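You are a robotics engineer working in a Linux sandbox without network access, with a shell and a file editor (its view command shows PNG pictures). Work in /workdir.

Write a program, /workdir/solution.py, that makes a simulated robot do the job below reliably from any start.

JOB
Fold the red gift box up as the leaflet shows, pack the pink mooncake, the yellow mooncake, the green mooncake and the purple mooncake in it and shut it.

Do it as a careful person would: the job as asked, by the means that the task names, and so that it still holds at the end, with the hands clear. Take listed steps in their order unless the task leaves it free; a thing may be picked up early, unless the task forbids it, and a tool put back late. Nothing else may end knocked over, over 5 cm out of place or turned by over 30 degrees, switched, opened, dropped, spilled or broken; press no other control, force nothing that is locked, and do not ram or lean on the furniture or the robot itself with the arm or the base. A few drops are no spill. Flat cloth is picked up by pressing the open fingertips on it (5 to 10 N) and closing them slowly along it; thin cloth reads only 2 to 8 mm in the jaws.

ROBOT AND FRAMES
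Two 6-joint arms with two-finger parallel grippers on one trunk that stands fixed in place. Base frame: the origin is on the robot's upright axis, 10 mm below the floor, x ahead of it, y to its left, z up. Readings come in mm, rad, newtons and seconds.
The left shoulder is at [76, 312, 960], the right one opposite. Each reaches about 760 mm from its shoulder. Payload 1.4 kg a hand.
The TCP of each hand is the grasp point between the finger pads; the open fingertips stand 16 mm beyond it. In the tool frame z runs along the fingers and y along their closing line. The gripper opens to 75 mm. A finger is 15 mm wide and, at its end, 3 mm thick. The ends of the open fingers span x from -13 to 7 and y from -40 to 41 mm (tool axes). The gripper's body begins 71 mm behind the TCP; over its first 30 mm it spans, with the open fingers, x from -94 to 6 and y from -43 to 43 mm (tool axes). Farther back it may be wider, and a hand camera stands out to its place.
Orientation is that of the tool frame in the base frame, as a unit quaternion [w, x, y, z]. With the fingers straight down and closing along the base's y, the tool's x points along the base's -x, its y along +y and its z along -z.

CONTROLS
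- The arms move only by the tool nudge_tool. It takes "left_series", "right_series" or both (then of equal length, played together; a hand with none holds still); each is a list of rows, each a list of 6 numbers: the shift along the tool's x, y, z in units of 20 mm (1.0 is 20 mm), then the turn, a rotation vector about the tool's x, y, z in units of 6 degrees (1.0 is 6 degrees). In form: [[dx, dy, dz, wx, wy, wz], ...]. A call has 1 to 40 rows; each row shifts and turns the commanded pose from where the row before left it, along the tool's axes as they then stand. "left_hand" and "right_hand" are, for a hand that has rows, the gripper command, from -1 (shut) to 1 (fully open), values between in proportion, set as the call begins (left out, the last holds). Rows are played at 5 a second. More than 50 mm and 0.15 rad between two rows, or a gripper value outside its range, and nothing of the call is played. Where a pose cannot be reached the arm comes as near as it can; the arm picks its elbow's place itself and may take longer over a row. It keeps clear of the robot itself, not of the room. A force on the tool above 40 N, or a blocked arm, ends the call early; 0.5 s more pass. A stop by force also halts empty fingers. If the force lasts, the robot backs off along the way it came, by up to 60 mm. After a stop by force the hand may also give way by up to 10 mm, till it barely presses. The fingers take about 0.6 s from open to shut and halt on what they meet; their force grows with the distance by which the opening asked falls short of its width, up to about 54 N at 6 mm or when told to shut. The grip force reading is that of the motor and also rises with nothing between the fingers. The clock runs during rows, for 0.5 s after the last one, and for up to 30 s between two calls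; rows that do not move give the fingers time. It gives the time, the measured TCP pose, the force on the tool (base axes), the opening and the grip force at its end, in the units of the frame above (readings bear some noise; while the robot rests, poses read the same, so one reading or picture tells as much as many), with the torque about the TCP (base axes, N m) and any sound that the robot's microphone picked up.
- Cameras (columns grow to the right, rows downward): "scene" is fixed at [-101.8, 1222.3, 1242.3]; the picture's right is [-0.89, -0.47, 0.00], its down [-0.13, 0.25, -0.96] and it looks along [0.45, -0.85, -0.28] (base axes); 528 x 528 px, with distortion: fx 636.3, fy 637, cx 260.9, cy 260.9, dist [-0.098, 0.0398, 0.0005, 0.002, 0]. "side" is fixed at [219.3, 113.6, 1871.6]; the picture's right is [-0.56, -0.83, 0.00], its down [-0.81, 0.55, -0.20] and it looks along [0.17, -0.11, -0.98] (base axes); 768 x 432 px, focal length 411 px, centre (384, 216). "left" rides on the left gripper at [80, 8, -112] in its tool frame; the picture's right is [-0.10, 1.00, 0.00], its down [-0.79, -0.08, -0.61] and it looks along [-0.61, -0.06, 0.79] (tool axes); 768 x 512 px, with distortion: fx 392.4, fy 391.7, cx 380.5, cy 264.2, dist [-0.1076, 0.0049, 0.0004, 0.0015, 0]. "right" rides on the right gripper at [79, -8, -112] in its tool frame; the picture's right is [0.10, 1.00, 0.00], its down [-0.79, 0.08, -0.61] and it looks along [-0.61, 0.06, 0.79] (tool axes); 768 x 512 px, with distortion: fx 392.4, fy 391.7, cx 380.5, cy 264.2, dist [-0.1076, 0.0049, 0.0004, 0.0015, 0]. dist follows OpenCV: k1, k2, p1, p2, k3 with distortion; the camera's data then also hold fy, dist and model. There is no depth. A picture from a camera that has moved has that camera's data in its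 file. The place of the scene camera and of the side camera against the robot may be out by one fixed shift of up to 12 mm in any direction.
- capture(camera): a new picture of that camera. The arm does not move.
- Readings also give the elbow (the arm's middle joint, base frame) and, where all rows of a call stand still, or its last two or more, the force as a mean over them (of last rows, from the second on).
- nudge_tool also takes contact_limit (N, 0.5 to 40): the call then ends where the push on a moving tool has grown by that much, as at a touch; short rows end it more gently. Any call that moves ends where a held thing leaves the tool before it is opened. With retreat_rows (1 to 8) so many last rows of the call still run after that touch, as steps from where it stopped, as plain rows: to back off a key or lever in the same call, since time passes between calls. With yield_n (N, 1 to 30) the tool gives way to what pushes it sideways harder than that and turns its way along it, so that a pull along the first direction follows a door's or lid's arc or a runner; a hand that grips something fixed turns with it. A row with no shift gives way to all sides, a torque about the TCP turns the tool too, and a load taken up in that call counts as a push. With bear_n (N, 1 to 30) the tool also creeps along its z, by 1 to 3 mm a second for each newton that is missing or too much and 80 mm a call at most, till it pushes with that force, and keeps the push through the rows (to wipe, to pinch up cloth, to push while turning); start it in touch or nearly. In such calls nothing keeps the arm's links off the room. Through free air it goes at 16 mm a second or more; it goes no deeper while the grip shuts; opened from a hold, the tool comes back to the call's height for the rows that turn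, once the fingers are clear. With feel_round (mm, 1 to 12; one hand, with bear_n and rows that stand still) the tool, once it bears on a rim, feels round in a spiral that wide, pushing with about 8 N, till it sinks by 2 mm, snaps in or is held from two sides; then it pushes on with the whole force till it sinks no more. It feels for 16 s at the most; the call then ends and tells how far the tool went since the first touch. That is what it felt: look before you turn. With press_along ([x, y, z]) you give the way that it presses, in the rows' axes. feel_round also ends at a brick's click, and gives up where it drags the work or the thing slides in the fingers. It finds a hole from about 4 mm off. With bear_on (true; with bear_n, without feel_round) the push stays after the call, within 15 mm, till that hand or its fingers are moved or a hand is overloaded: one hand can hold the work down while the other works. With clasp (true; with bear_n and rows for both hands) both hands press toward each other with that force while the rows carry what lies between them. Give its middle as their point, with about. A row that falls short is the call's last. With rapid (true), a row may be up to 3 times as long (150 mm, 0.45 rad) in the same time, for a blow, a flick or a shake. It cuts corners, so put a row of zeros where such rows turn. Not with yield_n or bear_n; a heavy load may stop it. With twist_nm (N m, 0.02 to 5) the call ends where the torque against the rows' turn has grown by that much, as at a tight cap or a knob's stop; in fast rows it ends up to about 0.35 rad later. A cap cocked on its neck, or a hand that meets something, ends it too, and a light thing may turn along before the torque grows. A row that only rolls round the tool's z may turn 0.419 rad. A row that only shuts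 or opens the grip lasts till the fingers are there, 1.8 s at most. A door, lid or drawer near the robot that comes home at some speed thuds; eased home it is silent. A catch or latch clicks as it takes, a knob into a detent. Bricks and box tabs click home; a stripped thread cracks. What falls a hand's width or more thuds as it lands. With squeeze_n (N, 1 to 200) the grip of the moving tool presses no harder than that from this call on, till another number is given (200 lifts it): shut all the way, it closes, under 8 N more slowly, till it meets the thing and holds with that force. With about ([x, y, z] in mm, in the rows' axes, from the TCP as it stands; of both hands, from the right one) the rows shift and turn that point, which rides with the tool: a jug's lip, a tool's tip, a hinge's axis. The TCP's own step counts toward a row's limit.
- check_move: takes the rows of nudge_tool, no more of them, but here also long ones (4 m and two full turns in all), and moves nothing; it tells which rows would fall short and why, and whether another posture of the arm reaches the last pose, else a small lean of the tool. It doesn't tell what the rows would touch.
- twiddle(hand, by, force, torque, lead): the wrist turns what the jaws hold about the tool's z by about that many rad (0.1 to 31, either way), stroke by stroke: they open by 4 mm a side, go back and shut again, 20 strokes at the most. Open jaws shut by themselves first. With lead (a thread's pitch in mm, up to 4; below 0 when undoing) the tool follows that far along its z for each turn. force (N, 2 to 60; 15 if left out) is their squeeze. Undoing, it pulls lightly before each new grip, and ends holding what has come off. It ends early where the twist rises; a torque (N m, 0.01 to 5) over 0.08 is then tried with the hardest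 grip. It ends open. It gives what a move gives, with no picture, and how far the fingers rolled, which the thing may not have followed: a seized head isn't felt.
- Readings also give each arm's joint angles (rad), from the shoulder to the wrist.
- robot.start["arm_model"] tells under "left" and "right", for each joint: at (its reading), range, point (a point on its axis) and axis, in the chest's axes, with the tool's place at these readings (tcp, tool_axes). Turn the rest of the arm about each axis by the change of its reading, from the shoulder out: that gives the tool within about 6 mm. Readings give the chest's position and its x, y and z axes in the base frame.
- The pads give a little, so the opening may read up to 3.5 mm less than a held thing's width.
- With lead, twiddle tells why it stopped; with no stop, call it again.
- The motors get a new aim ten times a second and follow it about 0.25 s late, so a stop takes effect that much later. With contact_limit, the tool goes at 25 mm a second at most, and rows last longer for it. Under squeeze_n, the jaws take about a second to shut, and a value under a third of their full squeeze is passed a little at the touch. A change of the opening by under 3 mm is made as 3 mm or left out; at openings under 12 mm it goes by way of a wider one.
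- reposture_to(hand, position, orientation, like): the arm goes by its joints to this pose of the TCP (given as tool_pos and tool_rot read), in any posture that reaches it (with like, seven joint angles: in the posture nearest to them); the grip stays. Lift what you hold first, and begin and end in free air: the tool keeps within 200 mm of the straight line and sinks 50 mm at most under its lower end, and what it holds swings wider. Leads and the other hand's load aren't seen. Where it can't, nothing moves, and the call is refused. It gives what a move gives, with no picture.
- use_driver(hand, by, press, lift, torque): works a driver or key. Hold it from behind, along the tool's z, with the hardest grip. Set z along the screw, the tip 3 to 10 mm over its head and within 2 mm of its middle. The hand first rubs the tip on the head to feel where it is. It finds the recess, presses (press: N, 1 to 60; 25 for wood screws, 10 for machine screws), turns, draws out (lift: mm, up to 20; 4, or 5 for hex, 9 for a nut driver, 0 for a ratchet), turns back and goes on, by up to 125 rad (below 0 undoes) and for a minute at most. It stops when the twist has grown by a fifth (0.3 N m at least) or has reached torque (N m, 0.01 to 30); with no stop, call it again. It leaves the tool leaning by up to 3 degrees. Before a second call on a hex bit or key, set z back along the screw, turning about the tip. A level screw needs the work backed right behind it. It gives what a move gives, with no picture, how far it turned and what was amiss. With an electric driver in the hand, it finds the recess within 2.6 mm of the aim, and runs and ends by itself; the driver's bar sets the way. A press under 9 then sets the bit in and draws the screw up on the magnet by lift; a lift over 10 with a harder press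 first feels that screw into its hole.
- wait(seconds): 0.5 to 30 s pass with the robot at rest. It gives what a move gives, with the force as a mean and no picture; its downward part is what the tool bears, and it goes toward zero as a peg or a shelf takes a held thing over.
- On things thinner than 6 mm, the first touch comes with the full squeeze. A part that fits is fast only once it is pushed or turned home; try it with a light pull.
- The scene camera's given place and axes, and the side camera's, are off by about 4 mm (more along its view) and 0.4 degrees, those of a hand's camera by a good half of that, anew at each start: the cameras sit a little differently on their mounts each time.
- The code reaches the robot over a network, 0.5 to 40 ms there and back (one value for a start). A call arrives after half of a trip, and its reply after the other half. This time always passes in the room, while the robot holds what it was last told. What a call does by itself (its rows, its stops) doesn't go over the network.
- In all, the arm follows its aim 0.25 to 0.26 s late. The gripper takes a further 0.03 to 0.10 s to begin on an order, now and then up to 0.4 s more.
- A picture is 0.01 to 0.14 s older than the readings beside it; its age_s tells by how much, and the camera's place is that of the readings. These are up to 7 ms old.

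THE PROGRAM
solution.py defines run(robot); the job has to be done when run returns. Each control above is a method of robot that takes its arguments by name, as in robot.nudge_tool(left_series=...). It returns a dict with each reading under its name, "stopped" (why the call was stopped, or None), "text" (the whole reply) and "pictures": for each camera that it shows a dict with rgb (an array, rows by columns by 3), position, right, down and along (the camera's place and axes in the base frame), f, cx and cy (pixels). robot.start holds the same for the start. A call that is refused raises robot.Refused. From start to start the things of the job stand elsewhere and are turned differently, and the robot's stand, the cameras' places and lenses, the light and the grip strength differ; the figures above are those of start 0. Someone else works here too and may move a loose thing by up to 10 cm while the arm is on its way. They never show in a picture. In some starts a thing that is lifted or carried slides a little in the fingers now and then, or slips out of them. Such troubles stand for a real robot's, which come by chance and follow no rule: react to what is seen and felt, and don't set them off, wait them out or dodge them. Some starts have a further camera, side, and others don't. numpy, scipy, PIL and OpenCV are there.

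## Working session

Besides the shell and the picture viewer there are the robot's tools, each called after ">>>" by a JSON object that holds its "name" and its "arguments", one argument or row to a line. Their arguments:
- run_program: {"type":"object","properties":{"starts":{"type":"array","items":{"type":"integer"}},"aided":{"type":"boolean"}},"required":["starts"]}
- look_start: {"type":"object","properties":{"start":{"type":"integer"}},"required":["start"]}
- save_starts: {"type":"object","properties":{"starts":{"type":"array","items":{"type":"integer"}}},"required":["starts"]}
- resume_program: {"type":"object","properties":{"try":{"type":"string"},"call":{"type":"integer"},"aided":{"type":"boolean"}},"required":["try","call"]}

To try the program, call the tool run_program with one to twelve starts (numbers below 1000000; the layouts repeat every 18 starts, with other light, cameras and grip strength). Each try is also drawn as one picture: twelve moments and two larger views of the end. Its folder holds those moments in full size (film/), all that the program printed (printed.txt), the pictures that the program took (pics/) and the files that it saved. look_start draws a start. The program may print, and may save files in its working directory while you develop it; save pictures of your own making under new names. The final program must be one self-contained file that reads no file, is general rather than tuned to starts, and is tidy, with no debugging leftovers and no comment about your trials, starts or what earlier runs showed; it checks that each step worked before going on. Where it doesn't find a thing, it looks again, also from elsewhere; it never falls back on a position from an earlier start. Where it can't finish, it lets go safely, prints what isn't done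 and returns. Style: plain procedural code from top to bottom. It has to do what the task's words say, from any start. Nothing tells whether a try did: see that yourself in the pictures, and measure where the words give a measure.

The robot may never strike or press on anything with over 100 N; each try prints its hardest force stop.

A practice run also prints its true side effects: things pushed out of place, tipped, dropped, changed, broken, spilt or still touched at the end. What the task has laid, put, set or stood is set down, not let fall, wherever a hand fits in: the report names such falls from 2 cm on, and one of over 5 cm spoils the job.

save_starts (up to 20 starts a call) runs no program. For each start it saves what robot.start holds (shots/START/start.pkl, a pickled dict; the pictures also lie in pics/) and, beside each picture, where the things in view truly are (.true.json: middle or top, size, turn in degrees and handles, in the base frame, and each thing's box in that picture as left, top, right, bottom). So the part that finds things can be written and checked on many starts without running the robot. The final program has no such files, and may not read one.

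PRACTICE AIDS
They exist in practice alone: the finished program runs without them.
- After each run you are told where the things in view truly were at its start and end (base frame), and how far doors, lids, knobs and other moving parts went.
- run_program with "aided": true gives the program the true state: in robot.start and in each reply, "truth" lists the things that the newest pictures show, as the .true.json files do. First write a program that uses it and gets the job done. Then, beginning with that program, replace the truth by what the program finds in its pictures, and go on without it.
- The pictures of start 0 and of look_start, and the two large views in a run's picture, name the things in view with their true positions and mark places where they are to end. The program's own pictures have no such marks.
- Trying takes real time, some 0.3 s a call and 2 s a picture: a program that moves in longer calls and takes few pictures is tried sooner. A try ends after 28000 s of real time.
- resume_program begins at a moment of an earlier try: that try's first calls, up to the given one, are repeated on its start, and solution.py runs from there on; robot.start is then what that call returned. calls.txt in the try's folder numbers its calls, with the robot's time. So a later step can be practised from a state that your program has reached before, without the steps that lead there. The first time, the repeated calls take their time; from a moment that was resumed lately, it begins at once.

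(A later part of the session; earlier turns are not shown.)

>>> {"name": "run_program", "arguments": {
  "starts": [19,21,28,29,31,32,18,22,25,26],
  "aided": true
}}

```text
start 19: the program ran to its end; ended at 460 s after 295 calls; force stops 0; side effects: none; picture: runs/085_start19/film.png
truly, at the start (base frame, mm): red gift box middle [333.0, -282.0, 750.0], turned -99.0 degrees; pink mooncake middle [238.0, -540.0, 761.0], turned 10.0 degrees; red gift box inside top [337.0, -283.0, 752.0], turned -99.0 degrees; yellow mooncake middle [509.0, -553.0, 761.0], turned 121.0 degrees; green mooncake middle [643.0, -143.0, 761.0], turned 172.0 degrees; purple mooncake middle [448.0, -28.0, 761.0], turned -154.0 degrees; red gift box front wall middle [242.0, -268.0, 750.0], turned to 0.0 degrees (shut 90.0, open 0.0); red gift box right front ear middle [226.0, -380.0, 750.0], turned to -0.0 degrees (shut 90.0, open 0.0); red gift box right outer wall middle [316.0, -398.0, 750.0], turned to 0.0 degrees (shut 90.0, open 0.0); red gift box left front ear middle [260.0, -156.0, 750.0], turned to -0.0 degrees (shut 90.0, open 0.0); red gift box right wall top middle [311.0, -430.0, 750.0], turned to 0.0 degrees (shut 90.0, open 0.0); red gift box left outer wall middle [351.0, -166.0, 750.0], turned to 0.0 degrees (shut 90.0, open 0.0); red gift box back wall middle [425.0, -296.0, 750.0], turned to -0.0 degrees (shut 90.0, open 0.0); red gift box right inner wall middle [306.0, -462.0, 750.0], turned to 0.0 degrees (shut 90.0, open 0.0); red gift box right back ear middle [407.0, -408.0, 750.0], turned to 0.0 degrees (shut 90.0, open 0.0); red gift box left wall top middle [356.0, -134.0, 750.0], turned to 0.0 degrees (shut 90.0, open 0.0)
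truly, at the end (base frame, mm): red gift box middle [317.0, -106.0, 751.0], turned -131.0 degrees; pink mooncake middle [238.0, -540.0, 761.0], turned 10.0 degrees; red gift box inside top [320.0, -109.0, 752.0], turned -131.0 degrees; yellow mooncake middle [509.0, -553.0, 761.0], turned 121.0 degrees; green mooncake middle [438.0, -633.0, 761.0], turned 139.0 degrees; red gift box right lid wing middle [356.0, -271.0, 847.0], turned to 14.3 degrees (shut 90.0, open 0.0); red gift box tuck flap middle [465.0, -236.0, 910.0], turned to 0.0 degrees (shut 90.0, open 0.0); red gift box lid middle [423.0, -199.0, 843.0], turned to 0.8 degrees (shut 90.0, open 0.0); red gift box left front ear middle [336.0, 28.0, 777.0], turned to -0.2 degrees (shut 90.0, open 0.0); red gift box right back ear middle [304.0, -245.0, 772.0], turned to 0.1 degrees (shut 90.0, open 0.0); red gift box left inner wall middle [437.0, 30.0, 751.0], turned to -0.0 degrees (shut 90.0, open 0.0); red gift box left wall top middle [416.0, 7.0, 751.0], turned to 1.3 degrees (shut 90.0, open 0.0); red gift box left outer wall middle [394.0, -18.0, 751.0], turned to -0.0 degrees (shut 90.0, open 0.0); red gift box back wall middle [379.0, -161.0, 773.0], turned to 49.5 degrees (shut 90.0, open 0.0); red gift box right inner wall middle [197.0, -243.0, 751.0], turned to -0.0 degrees (shut 90.0, open 0.0); red gift box right wall top middle [218.0, -219.0, 751.0], turned to 0.2 degrees (shut 90.0, open 0.0)
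truly, parts that move: red gift box front wall turns from 90 (shut) to 0 (open) degrees: 0 at the start, 0 to 126.9 on the way, 70.1 at the end; red gift box right front ear turns from 90 (shut) to 0 (open) degrees: -0 at the start, -0 to 0.1 on the way, 0.1 at the end; red gift box right outer wall turns from 90 (shut) to 0 (open) degrees: 0 at the start, 0 to 1 on the way, 0 at the end; red gift box left front ear turns from 90 (shut) to 0 (open) degrees: -0 at the start, -0.2 to -0 on the way, -0.2 at the end; red gift box right wall top turns from 90 (shut) to 0 (open) degrees: 0 at the start, 0 to 0.2 on the way, 0.2 at the end; red gift box left outer wall turns from 90 (shut) to 0 (open) degrees: 0 at the start, -0.1 to 1.5 on the way, -0 at the end; red gift box back wall turns from 90 (shut) to 0 (open) degrees: -0 at the start, -0 to 106.4 on the way, 49.5 at the end; red gift box right inner wall turns from 90 (shut) to 0 (open) degrees: 0 at the start, 0 to 0 on the way, -0 at the end
Trouble: a hand could not get to where it was sent
Trouble: the back wall does not stay up
Trouble: the back wall does not stay up

start 21: the program ran to its end; ended at 840 s after 481 calls; force stops 0; side effects: none; picture: runs/085_start21/film.png
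truly, at the start (base frame, mm): red gift box middle [452.0, -100.0, 751.0], turned -93.0 degrees; pink mooncake middle [568.0, -367.0, 762.0], turned 124.0 degrees; red gift box inside top [456.0, -100.0, 753.0], turned -93.0 degrees; yellow mooncake middle [717.0, -295.0, 762.0], turned -98.0 degrees; green mooncake middle [622.0, 297.0, 762.0], turned -172.0 degrees; purple mooncake middle [649.0, 83.0, 762.0], turned 179.0 degrees; red gift box right front ear middle [355.0, -209.0, 751.0], turned to -0.0 degrees (shut 90.0, open 0.0); red gift box right outer wall middle [447.0, -217.0, 751.0], turned to 0.0 degrees (shut 90.0, open 0.0); red gift box right wall top middle [445.0, -249.0, 751.0], turned to 0.0 degrees (shut 90.0, open 0.0); red gift box front wall middle [359.0, -95.0, 751.0], turned to 0.0 degrees (shut 90.0, open 0.0); red gift box right inner wall middle [444.0, -281.0, 751.0], turned to 0.0 degrees (shut 90.0, open 0.0); red gift box right back ear middle [538.0, -217.0, 751.0], turned to 0.0 degrees (shut 90.0, open 0.0); red gift box left front ear middle [366.0, 18.0, 751.0], turned to -0.0 degrees (shut 90.0, open 0.0); red gift box back wall middle [545.0, -104.0, 751.0], turned to -0.0 degrees (shut 90.0, open 0.0); red gift box left outer wall middle [457.0, 18.0, 751.0], turned to 0.0 degrees (shut 90.0, open 0.0); red gift box left wall top middle [459.0, 50.0, 751.0], turned to 0.0 degrees (shut 90.0, open 0.0)
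truly, at the end (base frame, mm): red gift box middle [405.0, -1.0, 751.0], turned -87.0 degrees; red gift box left wall top middle [400.0, 85.0, 810.0], turned to 81.0 degrees (shut 90.0, open 0.0); red gift box right wall top middle [410.0, -86.0, 810.0], turned to 80.3 degrees (shut 90.0, open 0.0); red gift box left outer wall middle [400.0, 88.0, 781.0], turned to 89.6 degrees (shut 90.0, open 0.0); red gift box right outer wall middle [410.0, -89.0, 781.0], turned to 89.6 degrees (shut 90.0, open 0.0); red gift box left inner wall middle [400.0, 81.0, 782.0], turned to 98.2 degrees (shut 90.0, open 0.0); red gift box right inner wall middle [410.0, -82.0, 782.0], turned to 98.9 degrees (shut 90.0, open 0.0)
truly, parts that move: red gift box right front ear turns from 90 (shut) to 0 (open) degrees: -0 at the start, -0 to 155.9 on the way, 89.6 at the end; red gift box right outer wall turns from 90 (shut) to 0 (open) degrees: 0 at the start, 0 to 90.8 on the way, 89.6 at the end; red gift box right wall top turns from 90 (shut) to 0 (open) degrees: 0 at the start, 0 to 99 on the way, 80.3 at the end; red gift box front wall turns from 90 (shut) to 0 (open) degrees: 0 at the start, 0 to 127.2 on the way, 89.2 at the end; red gift box right inner wall turns from 90 (shut) to 0 (open) degrees: 0 at the start, 0 to 109.9 on the way, 98.9 at the end; red gift box right back ear turns from 90 (shut) to 0 (open) degrees: 0 at the start, -45.2 to 137.6 on the way, 89.6 at the end; red gift box left front ear turns from 90 (shut) to 0 (open) degrees: -0 at the start, -0 to 154 on the way, 89.6 at the end; red gift box back wall turns from 90 (shut) to 0 (open) degrees: -0 at the start, -0 to 153.1 on the way, 91.2 at the end

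start 28: the program ran to its end; ended at 880 s after 495 calls; force stops 0; side effects: none; picture: runs/085_start28/film.png
truly, at the start (base frame, mm): red gift box middle [369.0, -25.0, 749.0], turned -121.0 degrees; pink mooncake middle [447.0, -441.0, 760.0], turned 140.0 degrees; red gift box inside top [372.0, -27.0, 751.0], turned -121.0 degrees; yellow mooncake middle [213.0, -436.0, 760.0], turned -173.0 degrees; green mooncake middle [454.0, 228.0, 760.0], turned -88.0 degrees; purple mooncake middle [603.0, 117.0, 760.0], turned -36.0 degrees; red gift box right inner wall middle [275.0, -180.0, 749.0], turned to 0.0 degrees (shut 90.0, open 0.0); red gift box right wall top middle [291.0, -153.0, 749.0], turned to 0.0 degrees (shut 90.0, open 0.0); red gift box right outer wall middle [308.0, -125.0, 749.0], turned to 0.0 degrees (shut 90.0, open 0.0); red gift box front wall middle [290.0, 23.0, 749.0], turned to 0.0 degrees (shut 90.0, open 0.0); red gift box right back ear middle [388.0, -170.0, 749.0], turned to 0.0 degrees (shut 90.0, open 0.0); red gift box right front ear middle [231.0, -74.0, 749.0], turned to -0.0 degrees (shut 90.0, open 0.0); red gift box left front ear middle [349.0, 120.0, 749.0], turned to -0.0 degrees (shut 90.0, open 0.0); red gift box left outer wall middle [430.0, 75.0, 749.0], turned to 0.0 degrees (shut 90.0, open 0.0); red gift box back wall middle [448.0, -73.0, 749.0], turned to -0.0 degrees (shut 90.0, open 0.0); red gift box right lid wing middle [477.0, -206.0, 749.0], turned to 0.0 degrees (shut 90.0, open 0.0)
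truly, at the end (base frame, mm): red gift box middle [403.0, 13.0, 749.0], turned -89.0 degrees; red gift box left wall top middle [401.0, 98.0, 808.0], turned to 80.1 degrees (shut 90.0, open 0.0); red gift box left outer wall middle [401.0, 101.0, 779.0], turned to 89.6 degrees (shut 90.0, open 0.0); red gift box left inner wall middle [401.0, 94.0, 780.0], turned to 99.1 degrees (shut 90.0, open 0.0); red gift box right wall top middle [405.0, -73.0, 808.0], turned to 82.8 degrees (shut 90.0, open 0.0); red gift box right outer wall middle [405.0, -76.0, 779.0], turned to 89.6 degrees (shut 90.0, open 0.0); red gift box right inner wall middle [405.0, -69.0, 780.0], turned to 96.4 degrees (shut 90.0, open 0.0)
truly, parts that move: red gift box right inner wall turns from 90 (shut) to 0 (open) degrees: 0 at the start, 0 to 110 on the way, 96.4 at the end; red gift box right wall top turns from 90 (shut) to 0 (open) degrees: 0 at the start, 0 to 98.2 on the way, 82.8 at the end; red gift box right outer wall turns from 90 (shut) to 0 (open) degrees: 0 at the start, 0 to 90.6 on the way, 89.6 at the end; red gift box front wall turns from 90 (shut) to 0 (open) degrees: 0 at the start, 0 to 126.8 on the way, 89.2 at the end; red gift box right back ear turns from 90 (shut) to 0 (open) degrees: 0 at the start, -36.3 to 140.2 on the way, 89.6 at the end; red gift box right front ear turns from 90 (shut) to 0 (open) degrees: -0 at the start, -0 to 154.6 on the way, 89.6 at the end; red gift box left front ear turns from 90 (shut) to 0 (open) degrees: -0 at the start, -0 to 153.2 on the way, 89.6 at the end; red gift box left outer wall turns from 90 (shut) to 0 (open) degrees: 0 at the start, -0.1 to 90.9 on the way, 89.6 at the end

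start 29: the program ran to its end; ended at 769 s after 457 calls; force stops 0; side effects: none; picture: runs/085_start29/film.png
truly, at the start (base frame, mm): red gift box middle [423.0, 29.0, 737.0], turned 49.0 degrees; pink mooncake middle [402.0, -220.0, 747.0], turned -53.0 degrees; red gift box inside top [420.0, 31.0, 738.0], turned 49.0 degrees; yellow mooncake middle [518.0, -167.0, 747.0], turned -28.0 degrees; green mooncake middle [264.0, 449.0, 747.0], turned 153.0 degrees; purple mooncake middle [392.0, 368.0, 747.0], turned -93.0 degrees; red gift box right lid wing middle [347.0, 225.0, 737.0], turned to 0.0 degrees (shut 90.0, open 0.0); red gift box lid middle [284.0, 150.0, 737.0], turned to 0.0 degrees (shut 90.0, open 0.0); red gift box right back ear middle [428.0, 174.0, 737.0], turned to 0.0 degrees (shut 90.0, open 0.0); red gift box tuck flap middle [218.0, 207.0, 737.0], turned to -0.0 degrees (shut 90.0, open 0.0); red gift box back wall middle [353.0, 90.0, 737.0], turned to -0.0 degrees (shut 90.0, open 0.0); red gift box left lid wing middle [218.0, 76.0, 737.0], turned to 0.0 degrees (shut 90.0, open 0.0); red gift box right outer wall middle [500.0, 117.0, 737.0], turned to 0.0 degrees (shut 90.0, open 0.0); red gift box right wall top middle [521.0, 142.0, 737.0], turned to 0.0 degrees (shut 90.0, open 0.0); red gift box right inner wall middle [542.0, 166.0, 737.0], turned to 0.0 degrees (shut 90.0, open 0.0); red gift box left back ear middle [279.0, 3.0, 737.0], turned to 0.0 degrees (shut 90.0, open 0.0)
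truly, at the end (base frame, mm): red gift box middle [408.0, 2.0, 737.0], turned -90.0 degrees; pink mooncake middle [439.0, -27.0, 750.0], turned -89.0 degrees; red gift box inside top [412.0, 2.0, 738.0], turned -90.0 degrees; yellow mooncake middle [385.0, -28.0, 750.0], turned -1.0 degrees; green mooncake middle [264.0, 449.0, 747.0], turned 153.0 degrees; purple mooncake middle [392.0, 368.0, 747.0], turned -93.0 degrees; red gift box right lid wing middle [485.0, -96.0, 858.0], turned to 15.6 degrees (shut 90.0, open 0.0); red gift box left lid wing middle [491.0, 100.0, 856.0], turned to 0.2 degrees (shut 90.0, open 0.0); red gift box left wall top middle [408.0, 88.0, 795.0], turned to 80.5 degrees (shut 90.0, open 0.0); red gift box right wall top middle [408.0, -83.0, 795.0], turned to 80.5 degrees (shut 90.0, open 0.0); red gift box right outer wall middle [408.0, -86.0, 766.0], turned to 89.6 degrees (shut 90.0, open 0.0); red gift box left outer wall middle [408.0, 91.0, 766.0], turned to 89.6 degrees (shut 90.0, open 0.0); red gift box right back ear middle [444.0, -83.0, 765.0], turned to 89.6 degrees (shut 90.0, open 0.0); red gift box right inner wall middle [408.0, -79.0, 767.0], turned to 98.6 degrees (shut 90.0, open 0.0); red gift box left inner wall middle [408.0, 84.0, 767.0], turned to 98.7 degrees (shut 90.0, open 0.0); red gift box left back ear middle [444.0, 87.0, 765.0], turned to 89.6 degrees (shut 90.0, open 0.0)
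truly, parts that move: red gift box right lid wing turns from 90 (shut) to 0 (open) degrees: 0 at the start, 0 to 40.4 on the way, 15.6 at the end; red gift box lid turns from 90 (shut) to 0 (open) degrees: 0 at the start, -34.7 to 5.2 on the way, -15.5 at the end; red gift box right back ear turns from 90 (shut) to 0 (open) degrees: 0 at the start, -52.1 to 140.5 on the way, 89.6 at the end; red gift box tuck flap turns from 90 (shut) to 0 (open) degrees: -0 at the start, -0.2 to 0.1 on the way, -0.1 at the end; red gift box back wall turns from 90 (shut) to 0 (open) degrees: -0 at the start, -0 to 155.2 on the way, 89.2 at the end; red gift box left lid wing turns from 90 (shut) to 0 (open) degrees: 0 at the start, 0 to 0.2 on the way, 0.2 at the end; red gift box right outer wall turns from 90 (shut) to 0 (open) degrees: 0 at the start, 0 to 90.8 on the way, 89.6 at the end; red gift box right wall top turns from 90 (shut) to 0 (open) degrees: 0 at the start, 0 to 99 on the way, 80.5 at the end
Trouble: a hand could not get to where it was sent
Trouble: a hand could not get to where it was sent
Trouble: a hand could not get to where it was sent

start 31: the program ran to its end; ended at 858 s after 504 calls; force stops 0; side effects: none; picture: runs/085_start31/film.png
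truly, at the start (base frame, mm): red gift box middle [436.0, -150.0, 741.0], turned -105.0 degrees; pink mooncake middle [391.0, -436.0, 752.0], turned -80.0 degrees; red gift box inside top [440.0, -151.0, 743.0], turned -105.0 degrees; yellow mooncake middle [538.0, -384.0, 752.0], turned -133.0 degrees; green mooncake middle [672.0, 8.0, 752.0], turned 6.0 degrees; purple mooncake middle [402.0, 122.0, 752.0], turned 22.0 degrees; red gift box right front ear middle [318.0, -236.0, 741.0], turned to -0.0 degrees (shut 90.0, open 0.0); red gift box right wall top middle [397.0, -295.0, 741.0], turned to 0.0 degrees (shut 90.0, open 0.0); red gift box right outer wall middle [406.0, -264.0, 741.0], turned to 0.0 degrees (shut 90.0, open 0.0); red gift box right inner wall middle [389.0, -325.0, 741.0], turned to 0.0 degrees (shut 90.0, open 0.0); red gift box front wall middle [347.0, -126.0, 741.0], turned to 0.0 degrees (shut 90.0, open 0.0); red gift box right back ear middle [495.0, -283.0, 741.0], turned to 0.0 degrees (shut 90.0, open 0.0); red gift box back wall middle [526.0, -174.0, 741.0], turned to -0.0 degrees (shut 90.0, open 0.0); red gift box left front ear middle [377.0, -17.0, 741.0], turned to -0.0 degrees (shut 90.0, open 0.0); red gift box left outer wall middle [467.0, -37.0, 741.0], turned to 0.0 degrees (shut 90.0, open 0.0); red gift box right lid wing middle [591.0, -293.0, 741.0], turned to 0.0 degrees (shut 90.0, open 0.0)
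truly, at the end (base frame, mm): red gift box middle [410.0, 7.0, 741.0], turned -90.0 degrees; red gift box left wall top middle [411.0, 92.0, 800.0], turned to 83.6 degrees (shut 90.0, open 0.0); red gift box left outer wall middle [411.0, 95.0, 770.0], turned to 89.6 degrees (shut 90.0, open 0.0); red gift box left inner wall middle [411.0, 88.0, 771.0], turned to 95.6 degrees (shut 90.0, open 0.0); red gift box right wall top middle [410.0, -78.0, 800.0], turned to 83.2 degrees (shut 90.0, open 0.0); red gift box right outer wall middle [410.0, -82.0, 770.0], turned to 89.6 degrees (shut 90.0, open 0.0); red gift box right inner wall middle [410.0, -75.0, 771.0], turned to 96.0 degrees (shut 90.0, open 0.0)
truly, parts that move: red gift box right front ear turns from 90 (shut) to 0 (open) degrees: -0 at the start, -0 to 154.9 on the way, 89.6 at the end; red gift box right wall top turns from 90 (shut) to 0 (open) degrees: 0 at the start, 0 to 98.3 on the way, 83.2 at the end; red gift box right outer wall turns from 90 (shut) to 0 (open) degrees: 0 at the start, 0 to 90.5 on the way, 89.6 at the end; red gift box right inner wall turns from 90 (shut) to 0 (open) degrees: 0 at the start, 0 to 109.7 on the way, 96 at the end; red gift box front wall turns from 90 (shut) to 0 (open) degrees: 0 at the start, 0 to 127 on the way, 89.1 at the end; red gift box right back ear turns from 90 (shut) to 0 (open) degrees: 0 at the start, -44 to 139.4 on the way, 89.6 at the end; red gift box back wall turns from 90 (shut) to 0 (open) degrees: -0 at the start, -0.1 to 152.8 on the way, 91.3 at the end; red gift box left front ear turns from 90 (shut) to 0 (open) degrees: -0 at the start, -0 to 150.1 on the way, 89.6 at the end

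start 32: the program ran to its end; ended at 919 s after 531 calls; force stops 0; side effects: none; picture: runs/085_start32/film.png
truly, at the start (base frame, mm): red gift box middle [362.0, -106.0, 735.0], turned -130.0 degrees; pink mooncake middle [478.0, -470.0, 746.0], turned 40.0 degrees; red gift box inside top [365.0, -109.0, 737.0], turned -130.0 degrees; yellow mooncake middle [574.0, -379.0, 746.0], turned -66.0 degrees; green mooncake middle [573.0, 190.0, 746.0], turned 16.0 degrees; purple mooncake middle [694.0, 225.0, 746.0], turned 127.0 degrees; red gift box right outer wall middle [287.0, -197.0, 735.0], turned to 0.0 degrees (shut 90.0, open 0.0); red gift box right wall top middle [266.0, -222.0, 735.0], turned to 0.0 degrees (shut 90.0, open 0.0); red gift box right inner wall middle [246.0, -246.0, 735.0], turned to 0.0 degrees (shut 90.0, open 0.0); red gift box right front ear middle [219.0, -135.0, 735.0], turned to -0.0 degrees (shut 90.0, open 0.0); red gift box right back ear middle [360.0, -252.0, 735.0], turned to 0.0 degrees (shut 90.0, open 0.0); red gift box front wall middle [290.0, -47.0, 735.0], turned to 0.0 degrees (shut 90.0, open 0.0); red gift box back wall middle [434.0, -166.0, 735.0], turned to -0.0 degrees (shut 90.0, open 0.0); red gift box right lid wing middle [442.0, -301.0, 735.0], turned to 0.0 degrees (shut 90.0, open 0.0); red gift box lid middle [504.0, -224.0, 735.0], turned to -0.0 degrees (shut 90.0, open 0.0); red gift box left outer wall middle [437.0, -16.0, 735.0], turned to 0.0 degrees (shut 90.0, open 0.0)
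truly, at the end (base frame, mm): red gift box middle [410.0, 3.0, 735.0], turned -90.0 degrees; red gift box left wall top middle [410.0, 88.0, 794.0], turned to 80.3 degrees (shut 90.0, open 0.0); red gift box right wall top middle [410.0, -83.0, 794.0], turned to 80.6 degrees (shut 90.0, open 0.0); red gift box left outer wall middle [410.0, 91.0, 765.0], turned to 89.6 degrees (shut 90.0, open 0.0); red gift box right outer wall middle [410.0, -86.0, 765.0], turned to 89.6 degrees (shut 90.0, open 0.0); red gift box left inner wall middle [410.0, 84.0, 766.0], turned to 98.9 degrees (shut 90.0, open 0.0); red gift box right inner wall middle [410.0, -79.0, 766.0], turned to 98.6 degrees (shut 90.0, open 0.0)
truly, parts that move: red gift box right outer wall turns from 90 (shut) to 0 (open) degrees: 0 at the start, 0 to 90.6 on the way, 89.6 at the end; red gift box right wall top turns from 90 (shut) to 0 (open) degrees: 0 at the start, 0 to 98.9 on the way, 80.6 at the end; red gift box right inner wall turns from 90 (shut) to 0 (open) degrees: 0 at the start, 0 to 109.5 on the way, 98.6 at the end; red gift box right front ear turns from 90 (shut) to 0 (open) degrees: -0 at the start, -0 to 155.3 on the way, 89.6 at the end; red gift box right back ear turns from 90 (shut) to 0 (open) degrees: 0 at the start, -47.8 to 138.8 on the way, 89.6 at the end; red gift box front wall turns from 90 (shut) to 0 (open) degrees: 0 at the start, 0 to 126.4 on the way, 89.1 at the end; red gift box back wall turns from 90 (shut) to 0 (open) degrees: -0 at the start, -0.1 to 153.9 on the way, 91.3 at the end; red gift box right lid wing turns from 90 (shut) to 0 (open) degrees: 0 at the start, 0 to 172 on the way, 96 at the end

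start 18: the program ran to its end; ended at 890 s after 518 calls; force stops 0; side effects: none; picture: runs/085_start18/film.png
truly, at the start (base frame, mm): red gift box middle [467.0, 12.0, 739.0], turned -39.0 degrees; pink mooncake middle [532.0, -319.0, 750.0], turned -118.0 degrees; red gift box inside top [469.0, 15.0, 741.0], turned -39.0 degrees; yellow mooncake middle [694.0, -177.0, 750.0], turned 18.0 degrees; green mooncake middle [547.0, 448.0, 750.0], turned 84.0 degrees; purple mooncake middle [439.0, 315.0, 750.0], turned 92.0 degrees; red gift box front wall middle [408.0, -60.0, 739.0], turned to 0.0 degrees (shut 90.0, open 0.0); red gift box left front ear middle [321.0, 13.0, 739.0], turned to -0.0 degrees (shut 90.0, open 0.0); red gift box left inner wall middle [326.0, 127.0, 739.0], turned to 0.0 degrees (shut 90.0, open 0.0); red gift box left wall top middle [351.0, 107.0, 739.0], turned to 0.0 degrees (shut 90.0, open 0.0); red gift box right front ear middle [496.0, -131.0, 739.0], turned to -0.0 degrees (shut 90.0, open 0.0); red gift box left outer wall middle [376.0, 86.0, 739.0], turned to 0.0 degrees (shut 90.0, open 0.0); red gift box left back ear middle [437.0, 155.0, 739.0], turned to 0.0 degrees (shut 90.0, open 0.0); red gift box right outer wall middle [557.0, -63.0, 739.0], turned to 0.0 degrees (shut 90.0, open 0.0); red gift box right wall top middle [582.0, -83.0, 739.0], turned to 0.0 degrees (shut 90.0, open 0.0); red gift box back wall middle [526.0, 84.0, 739.0], turned to -0.0 degrees (shut 90.0, open 0.0)
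truly, at the end (base frame, mm): red gift box middle [403.0, 15.0, 739.0], turned -88.0 degrees; red gift box left wall top middle [400.0, 100.0, 798.0], turned to 81.4 degrees (shut 90.0, open 0.0); red gift box left outer wall middle [400.0, 104.0, 768.0], turned to 89.6 degrees (shut 90.0, open 0.0); red gift box left inner wall middle [400.0, 97.0, 770.0], turned to 97.8 degrees (shut 90.0, open 0.0); red gift box right wall top middle [407.0, -70.0, 798.0], turned to 80.3 degrees (shut 90.0, open 0.0); red gift box right outer wall middle [407.0, -73.0, 768.0], turned to 89.6 degrees (shut 90.0, open 0.0)
truly, parts that move: red gift box front wall turns from 90 (shut) to 0 (open) degrees: 0 at the start, 0 to 126.9 on the way, 89.1 at the end; red gift box left front ear turns from 90 (shut) to 0 (open) degrees: -0 at the start, -0 to 152.8 on the way, 89.6 at the end; red gift box left inner wall turns from 90 (shut) to 0 (open) degrees: 0 at the start, 0 to 109.5 on the way, 97.8 at the end; red gift box left wall top turns from 90 (shut) to 0 (open) degrees: 0 at the start, 0 to 97.9 on the way, 81.4 at the end; red gift box right front ear turns from 90 (shut) to 0 (open) degrees: -0 at the start, -0 to 154.1 on the way, 89.6 at the end; red gift box left outer wall turns from 90 (shut) to 0 (open) degrees: 0 at the start, -0.1 to 90.7 on the way, 89.6 at the end; red gift box left back ear turns from 90 (shut) to 0 (open) degrees: 0 at the start, -50.6 to 136.6 on the way, 89.6 at the end; red gift box right outer wall turns from 90 (shut) to 0 (open) degrees: 0 at the start, 0 to 90.6 on the way, 89.6 at the end

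start 22: the program ran to its end; ended at 906 s after 523 calls; force stops 0; side effects: none; picture: runs/085_start22/film.png
truly, at the start (base frame, mm): red gift box middle [421.0, 64.0, 737.0], turned -78.0 degrees; pink mooncake middle [597.0, -219.0, 747.0], turned -142.0 degrees; red gift box inside top [425.0, 65.0, 738.0], turned -78.0 degrees; yellow mooncake middle [491.0, -309.0, 747.0], turned -46.0 degrees; green mooncake middle [519.0, 353.0, 747.0], turned 104.0 degrees; purple mooncake middle [690.0, 253.0, 747.0], turned 15.0 degrees; red gift box right front ear middle [356.0, -66.0, 737.0], turned to -0.0 degrees (shut 90.0, open 0.0); red gift box left wall top middle [390.0, 210.0, 737.0], turned to 0.0 degrees (shut 90.0, open 0.0); red gift box left front ear middle [308.0, 155.0, 737.0], turned to -0.0 degrees (shut 90.0, open 0.0); red gift box left inner wall middle [383.0, 242.0, 737.0], turned to 0.0 degrees (shut 90.0, open 0.0); red gift box left outer wall middle [396.0, 179.0, 737.0], turned to 0.0 degrees (shut 90.0, open 0.0); red gift box right wall top middle [453.0, -82.0, 737.0], turned to 0.0 degrees (shut 90.0, open 0.0); red gift box right inner wall middle [460.0, -114.0, 737.0], turned to 0.0 degrees (shut 90.0, open 0.0); red gift box right outer wall middle [446.0, -51.0, 737.0], turned to 0.0 degrees (shut 90.0, open 0.0); red gift box front wall middle [331.0, 44.0, 737.0], turned to 0.0 degrees (shut 90.0, open 0.0); red gift box left back ear middle [487.0, 194.0, 737.0], turned to 0.0 degrees (shut 90.0, open 0.0)
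truly, at the end (base frame, mm): red gift box middle [402.0, 3.0, 737.0], turned -87.0 degrees; red gift box left wall top middle [397.0, 88.0, 795.0], turned to 80.5 degrees (shut 90.0, open 0.0); red gift box right wall top middle [407.0, -82.0, 795.0], turned to 80.6 degrees (shut 90.0, open 0.0); red gift box left outer wall middle [397.0, 91.0, 766.0], turned to 89.6 degrees (shut 90.0, open 0.0); red gift box left inner wall middle [398.0, 84.0, 767.0], turned to 98.7 degrees (shut 90.0, open 0.0); red gift box right outer wall middle [408.0, -86.0, 766.0], turned to 89.6 degrees (shut 90.0, open 0.0); red gift box right inner wall middle [407.0, -79.0, 767.0], turned to 98.6 degrees (shut 90.0, open 0.0)
truly, parts that move: red gift box right front ear turns from 90 (shut) to 0 (open) degrees: -0 at the start, -0 to 149 on the way, 89.6 at the end; red gift box left wall top turns from 90 (shut) to 0 (open) degrees: 0 at the start, 0 to 98 on the way, 80.5 at the end; red gift box left front ear turns from 90 (shut) to 0 (open) degrees: -0 at the start, -0 to 156.2 on the way, 89.6 at the end; red gift box left inner wall turns from 90 (shut) to 0 (open) degrees: 0 at the start, 0 to 109.8 on the way, 98.7 at the end; red gift box left outer wall turns from 90 (shut) to 0 (open) degrees: 0 at the start, -0.1 to 91 on the way, 89.6 at the end; red gift box right wall top turns from 90 (shut) to 0 (open) degrees: 0 at the start, 0 to 98.1 on the way, 80.6 at the end; red gift box right inner wall turns from 90 (shut) to 0 (open) degrees: 0 at the start, 0 to 109.4 on the way, 98.6 at the end; red gift box right outer wall turns from 90 (shut) to 0 (open) degrees: 0 at the start, 0 to 90.5 on the way, 89.6 at the end

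start 25: the program ran to its end; ended at 1023 s after 585 calls; force stops 0; side effects: none; picture: runs/085_start25/film.png
truly, at the start (base frame, mm): red gift box middle [440.0, -61.0, 751.0], turned 112.0 degrees; pink mooncake middle [480.0, -344.0, 761.0], turned -97.0 degrees; red gift box inside top [437.0, -62.0, 752.0], turned 112.0 degrees; yellow mooncake middle [382.0, -325.0, 761.0], turned -172.0 degrees; green mooncake middle [446.0, 249.0, 761.0], turned 101.0 degrees; purple mooncake middle [399.0, 321.0, 761.0], turned -62.0 degrees; red gift box right back ear middle [313.0, 10.0, 751.0], turned to 0.0 degrees (shut 90.0, open 0.0); red gift box right inner wall middle [373.0, 108.0, 751.0], turned to 0.0 degrees (shut 90.0, open 0.0); red gift box right wall top middle [384.0, 78.0, 751.0], turned to 0.0 degrees (shut 90.0, open 0.0); red gift box right lid wing middle [231.0, -39.0, 751.0], turned to 0.0 degrees (shut 90.0, open 0.0); red gift box right outer wall middle [396.0, 48.0, 751.0], turned to 0.0 degrees (shut 90.0, open 0.0); red gift box back wall middle [354.0, -96.0, 751.0], turned to -0.0 degrees (shut 90.0, open 0.0); red gift box right front ear middle [483.0, 79.0, 751.0], turned to -0.0 degrees (shut 90.0, open 0.0); red gift box lid middle [269.0, -130.0, 751.0], turned to -0.0 degrees (shut 90.0, open 0.0); red gift box left lid wing middle [304.0, -222.0, 751.0], turned to 0.0 degrees (shut 90.0, open 0.0); red gift box tuck flap middle [188.0, -162.0, 751.0], turned to -0.0 degrees (shut 90.0, open 0.0)
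truly, at the end (base frame, mm): red gift box middle [389.0, -5.0, 751.0], turned -91.0 degrees; red gift box left wall top middle [390.0, 81.0, 809.0], turned to 87.1 degrees (shut 90.0, open 0.0); red gift box right wall top middle [388.0, -90.0, 809.0], turned to 80.1 degrees (shut 90.0, open 0.0); red gift box left outer wall middle [390.0, 84.0, 780.0], turned to 89.5 degrees (shut 90.0, open 0.0); red gift box right outer wall middle [388.0, -93.0, 780.0], turned to 89.6 degrees (shut 90.0, open 0.0); red gift box left inner wall middle [390.0, 77.0, 781.0], turned to 92.2 degrees (shut 90.0, open 0.0); red gift box right inner wall middle [388.0, -86.0, 781.0], turned to 99.0 degrees (shut 90.0, open 0.0)
truly, parts that move: red gift box right back ear turns from 90 (shut) to 0 (open) degrees: 0 at the start, -40.9 to 139.7 on the way, 89.6 at the end; red gift box right inner wall turns from 90 (shut) to 0 (open) degrees: 0 at the start, 0 to 109.9 on the way, 99 at the end; red gift box right wall top turns from 90 (shut) to 0 (open) degrees: 0 at the start, 0 to 98.2 on the way, 80.1 at the end; red gift box right lid wing turns from 90 (shut) to 0 (open) degrees: 0 at the start, 0 to 172 on the way, 96.8 at the end; red gift box right outer wall turns from 90 (shut) to 0 (open) degrees: 0 at the start, 0 to 90.5 on the way, 89.6 at the end; red gift box back wall turns from 90 (shut) to 0 (open) degrees: -0 at the start, -0 to 151.8 on the way, 91.3 at the end; red gift box right front ear turns from 90 (shut) to 0 (open) degrees: -0 at the start, -0 to 152.7 on the way, 89.6 at the end; red gift box lid turns from 90 (shut) to 0 (open) degrees: -0 at the start, -36.4 to 90.8 on the way, 90.8 at the end

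start 26: the program ran to its end; ended at 911 s after 525 calls; force stops 0; side effects: none; picture: runs/085_start26/film.png
truly, at the start (base frame, mm): red gift box middle [445.0, -82.0, 740.0], turned -70.0 degrees; pink mooncake middle [639.0, -233.0, 751.0], turned -145.0 degrees; red gift box inside top [449.0, -80.0, 742.0], turned -70.0 degrees; yellow mooncake middle [546.0, -392.0, 751.0], turned 51.0 degrees; green mooncake middle [669.0, 116.0, 751.0], turned -87.0 degrees; purple mooncake middle [622.0, 226.0, 751.0], turned -11.0 degrees; red gift box right front ear middle [397.0, -220.0, 740.0], turned to -0.0 degrees (shut 90.0, open 0.0); red gift box front wall middle [358.0, -113.0, 740.0], turned to 0.0 degrees (shut 90.0, open 0.0); red gift box right outer wall middle [485.0, -192.0, 740.0], turned to 0.0 degrees (shut 90.0, open 0.0); red gift box right wall top middle [496.0, -223.0, 740.0], turned to 0.0 degrees (shut 90.0, open 0.0); red gift box right inner wall middle [507.0, -253.0, 740.0], turned to 0.0 degrees (shut 90.0, open 0.0); red gift box left front ear middle [321.0, -6.0, 740.0], turned to -0.0 degrees (shut 90.0, open 0.0); red gift box left outer wall middle [405.0, 29.0, 740.0], turned to 0.0 degrees (shut 90.0, open 0.0); red gift box right back ear middle [570.0, -158.0, 740.0], turned to 0.0 degrees (shut 90.0, open 0.0); red gift box back wall middle [533.0, -50.0, 740.0], turned to -0.0 degrees (shut 90.0, open 0.0); red gift box left wall top middle [395.0, 59.0, 740.0], turned to 0.0 degrees (shut 90.0, open 0.0)
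truly, at the end (base frame, mm): red gift box middle [398.0, 14.0, 740.0], turned -86.0 degrees; red gift box left wall top middle [393.0, 99.0, 799.0], turned to 81.3 degrees (shut 90.0, open 0.0); red gift box left outer wall middle [393.0, 102.0, 769.0], turned to 89.6 degrees (shut 90.0, open 0.0); red gift box left inner wall middle [393.0, 95.0, 771.0], turned to 97.9 degrees (shut 90.0, open 0.0); red gift box right wall top middle [404.0, -71.0, 799.0], turned to 80.5 degrees (shut 90.0, open 0.0); red gift box right outer wall middle [404.0, -74.0, 769.0], turned to 89.6 degrees (shut 90.0, open 0.0)
truly, parts that move: red gift box right front ear turns from 90 (shut) to 0 (open) degrees: -0 at the start, -0 to 155.1 on the way, 89.6 at the end; red gift box front wall turns from 90 (shut) to 0 (open) degrees: 0 at the start, 0 to 126.9 on the way, 89.1 at the end; red gift box right outer wall turns from 90 (shut) to 0 (open) degrees: 0 at the start, 0 to 90.5 on the way, 89.6 at the end; red gift box right wall top turns from 90 (shut) to 0 (open) degrees: 0 at the start, 0 to 98.9 on the way, 80.5 at the end; red gift box right inner wall turns from 90 (shut) to 0 (open) degrees: 0 at the start, 0 to 109.4 on the way, 98.7 at the end; red gift box left front ear turns from 90 (shut) to 0 (open) degrees: -0 at the start, -0 to 155.5 on the way, 89.6 at the end; red gift box left outer wall turns from 90 (shut) to 0 (open) degrees: 0 at the start, -0.1 to 90.6 on the way, 89.6 at the end; red gift box right back ear turns from 90 (shut) to 0 (open) degrees: 0 at the start, -48.7 to 138.7 on the way, 89.6 at the end
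```

```bash
cd /workdir; python3 sm.py
```

```text
18 |0 |55 |107 |157 |175 |193 216:LBE73+8 228:LBE73+12 242:LBE73+12 |242 255:LBE73+11,RFE87-9,RBE91-10 275:LBE91-8,RFE87-9,RBE77+10 |275 283:RFE87-9 c, c 302:RFE86-9 317:RFE86-9 c, c |338 |418 471:RLW55+32 482:RLW55+33 |495 t=890 L=91 LIW=98 LLW=97 RIW=99 RLW=97 TF=89
19 |0 |43 |88 |121 |139 right hand out of reach, approached as far as the arm can: r **REFUSED it found no way there; nothing moved **MISHAP a hand could not get to where it was sent right hand out of reach, approached as far as the arm can: r **MISHAP a hand could not get to where it was sent right hand out of reach, approached as far as the arm can: r **MISHAP a hand could not get to where it was sent right hand out of reach, approached as far as the arm can: r **MISHAP a hand could not get to where it was sent right hand out of reach, approached as far as the arm can: r **MISHAP a hand could not get to where it was sent **MISHAP the back wall does not stay up right hand out of reach, approached as far as the arm can: r **MISHAP a hand could not get to where it was sent right hand out of reach, approached as far as the arm can: r **MISHAP a hand could not get to where it was sent right hand out of reach, approached as far as the arm can: r **MISHAP a hand could not get to where it was sent **MISHAP the back wall does not stay up **UNFINISHED standing the back wall upright t=460 L=1 RLW=14
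21 |0 |51 |76 |110 |128 |146 169:LBE72+10 181:LBE72+11 195:LFE86+8,LBE72+11 |195 208:LFE86+8,LBE72+10,RBE92-10 228:LFE86+8,LBE92-10,RBE77+9 |228 236:LFE86+8 c, c c, c |295 |381 |458 t=840 L=91 LIW=98 LLW=96 RIW=99 RLW=96 TF=89
22 |0 |53 |89 |122 |140 |158 181:LFE88-8,LBE72+10 |207 220:RBE90-10 240:LBE93-17 |240 248:LBE85-9 c, c **293 grip r (26,) (78 13 26) g24.2/3 RIW=59 stopped in row 2 (right hand): the held thing left the to c, c |310 **PACKED purple False False |423 |500 t=906 L=91 LIW=99 LLW=97 RIW=99 RLW=97 TF=89
25 |0 |55 **TRACK pink [-11.8  33.2  94.4] pi! |199 |232 |250 |268 303:LBE72+11 317:LBE72+11 |317 330:LBE72+10,RFE86-8,RBE91-8 350:LBE91-8,RFE86-8 |350 358:LWT10-10 c, c 392:RWT9-9 c, c |411 |485 |562 t=1023 L=91 LIW=92 LLW=97 RIW=99 RLW=97 TF=89
26 |0 |53 |102 |152 |170 |188 211:LBE74+8 |237 250:RFE87-9,RBE90-10 270:LBE91-10,RFE87-9 |270 278:RFE87-9 c, c 303:RFE87-9 318:RFE87-10 c, c |347 |425 |502 t=911 L=91 LIW=98 LLW=97 RIW=99 RLW=97 TF=89
28 |0 |55 |89 |122 |140 |158 181:LBE72+9 193:LBE72+12 207:LBE72+11 |207 220:LBE72+9,RFE87-8,RBE91-9 240:LBE92-10,RFE87-8,RBE78+10 |240 248:RFE87-8 c, c 269:RFE87-8 284:RFE87-9 c, c |307 |395 |472 t=880 L=91 LIW=99 LLW=98 RIW=96 RLW=98 TF=89
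29 |0 |55 |143 |176 |194 |212 235:LBE71+8 247:LBE71+13 261:LBE71+13 |261 274:LBE71+13,RFE88-9 294:LBE93-9,RFE87-9,RBE78+10 |294 302:RFE87-9 c, c 321:RFE87-9 336:RFE87-10 c, c |355 left hand out of reach, approached as far as the arm can: ro **MISHAP a hand could not get to where it was sent left hand out of reach, approached as far as the arm can: ro **MISHAP a hand could not get to where it was sent left hand out of reach, approached as far as the arm can: ro **MISHAP a hand could not get to where it was sent **UNFINISHED packing the mooncakes t=768 L=-16 LIW=99 RIW=99 RLW=16
31 |0 |47 |94 |127 |145 |163 186:LFE84-18,LBE73+9 |212 225:RFE87-9,RBE90-9 245:LBE91-12,RFE87-9 |245 253:RFE87-10 c, c 278:RFE87-10 293:RFE87-10 c, c |316 |404 |481 503:L91+8 t=858 L=91 LIW=96 LLW=97 RIW=96 RLW=97 TF=89
32 |0 |53 |104 |137 |155 |173 |222 235:RFE88-10,RBE91-11 255:RFE87-10 |255 263:RFE87-10 c, c 286:RFE87-10 301:RFE87-10 c, c |330 **PACKED green False False |431 |508 t=919 L=91 LIW=99 LLW=96 RIW=99 RLW=96 TF=89
```

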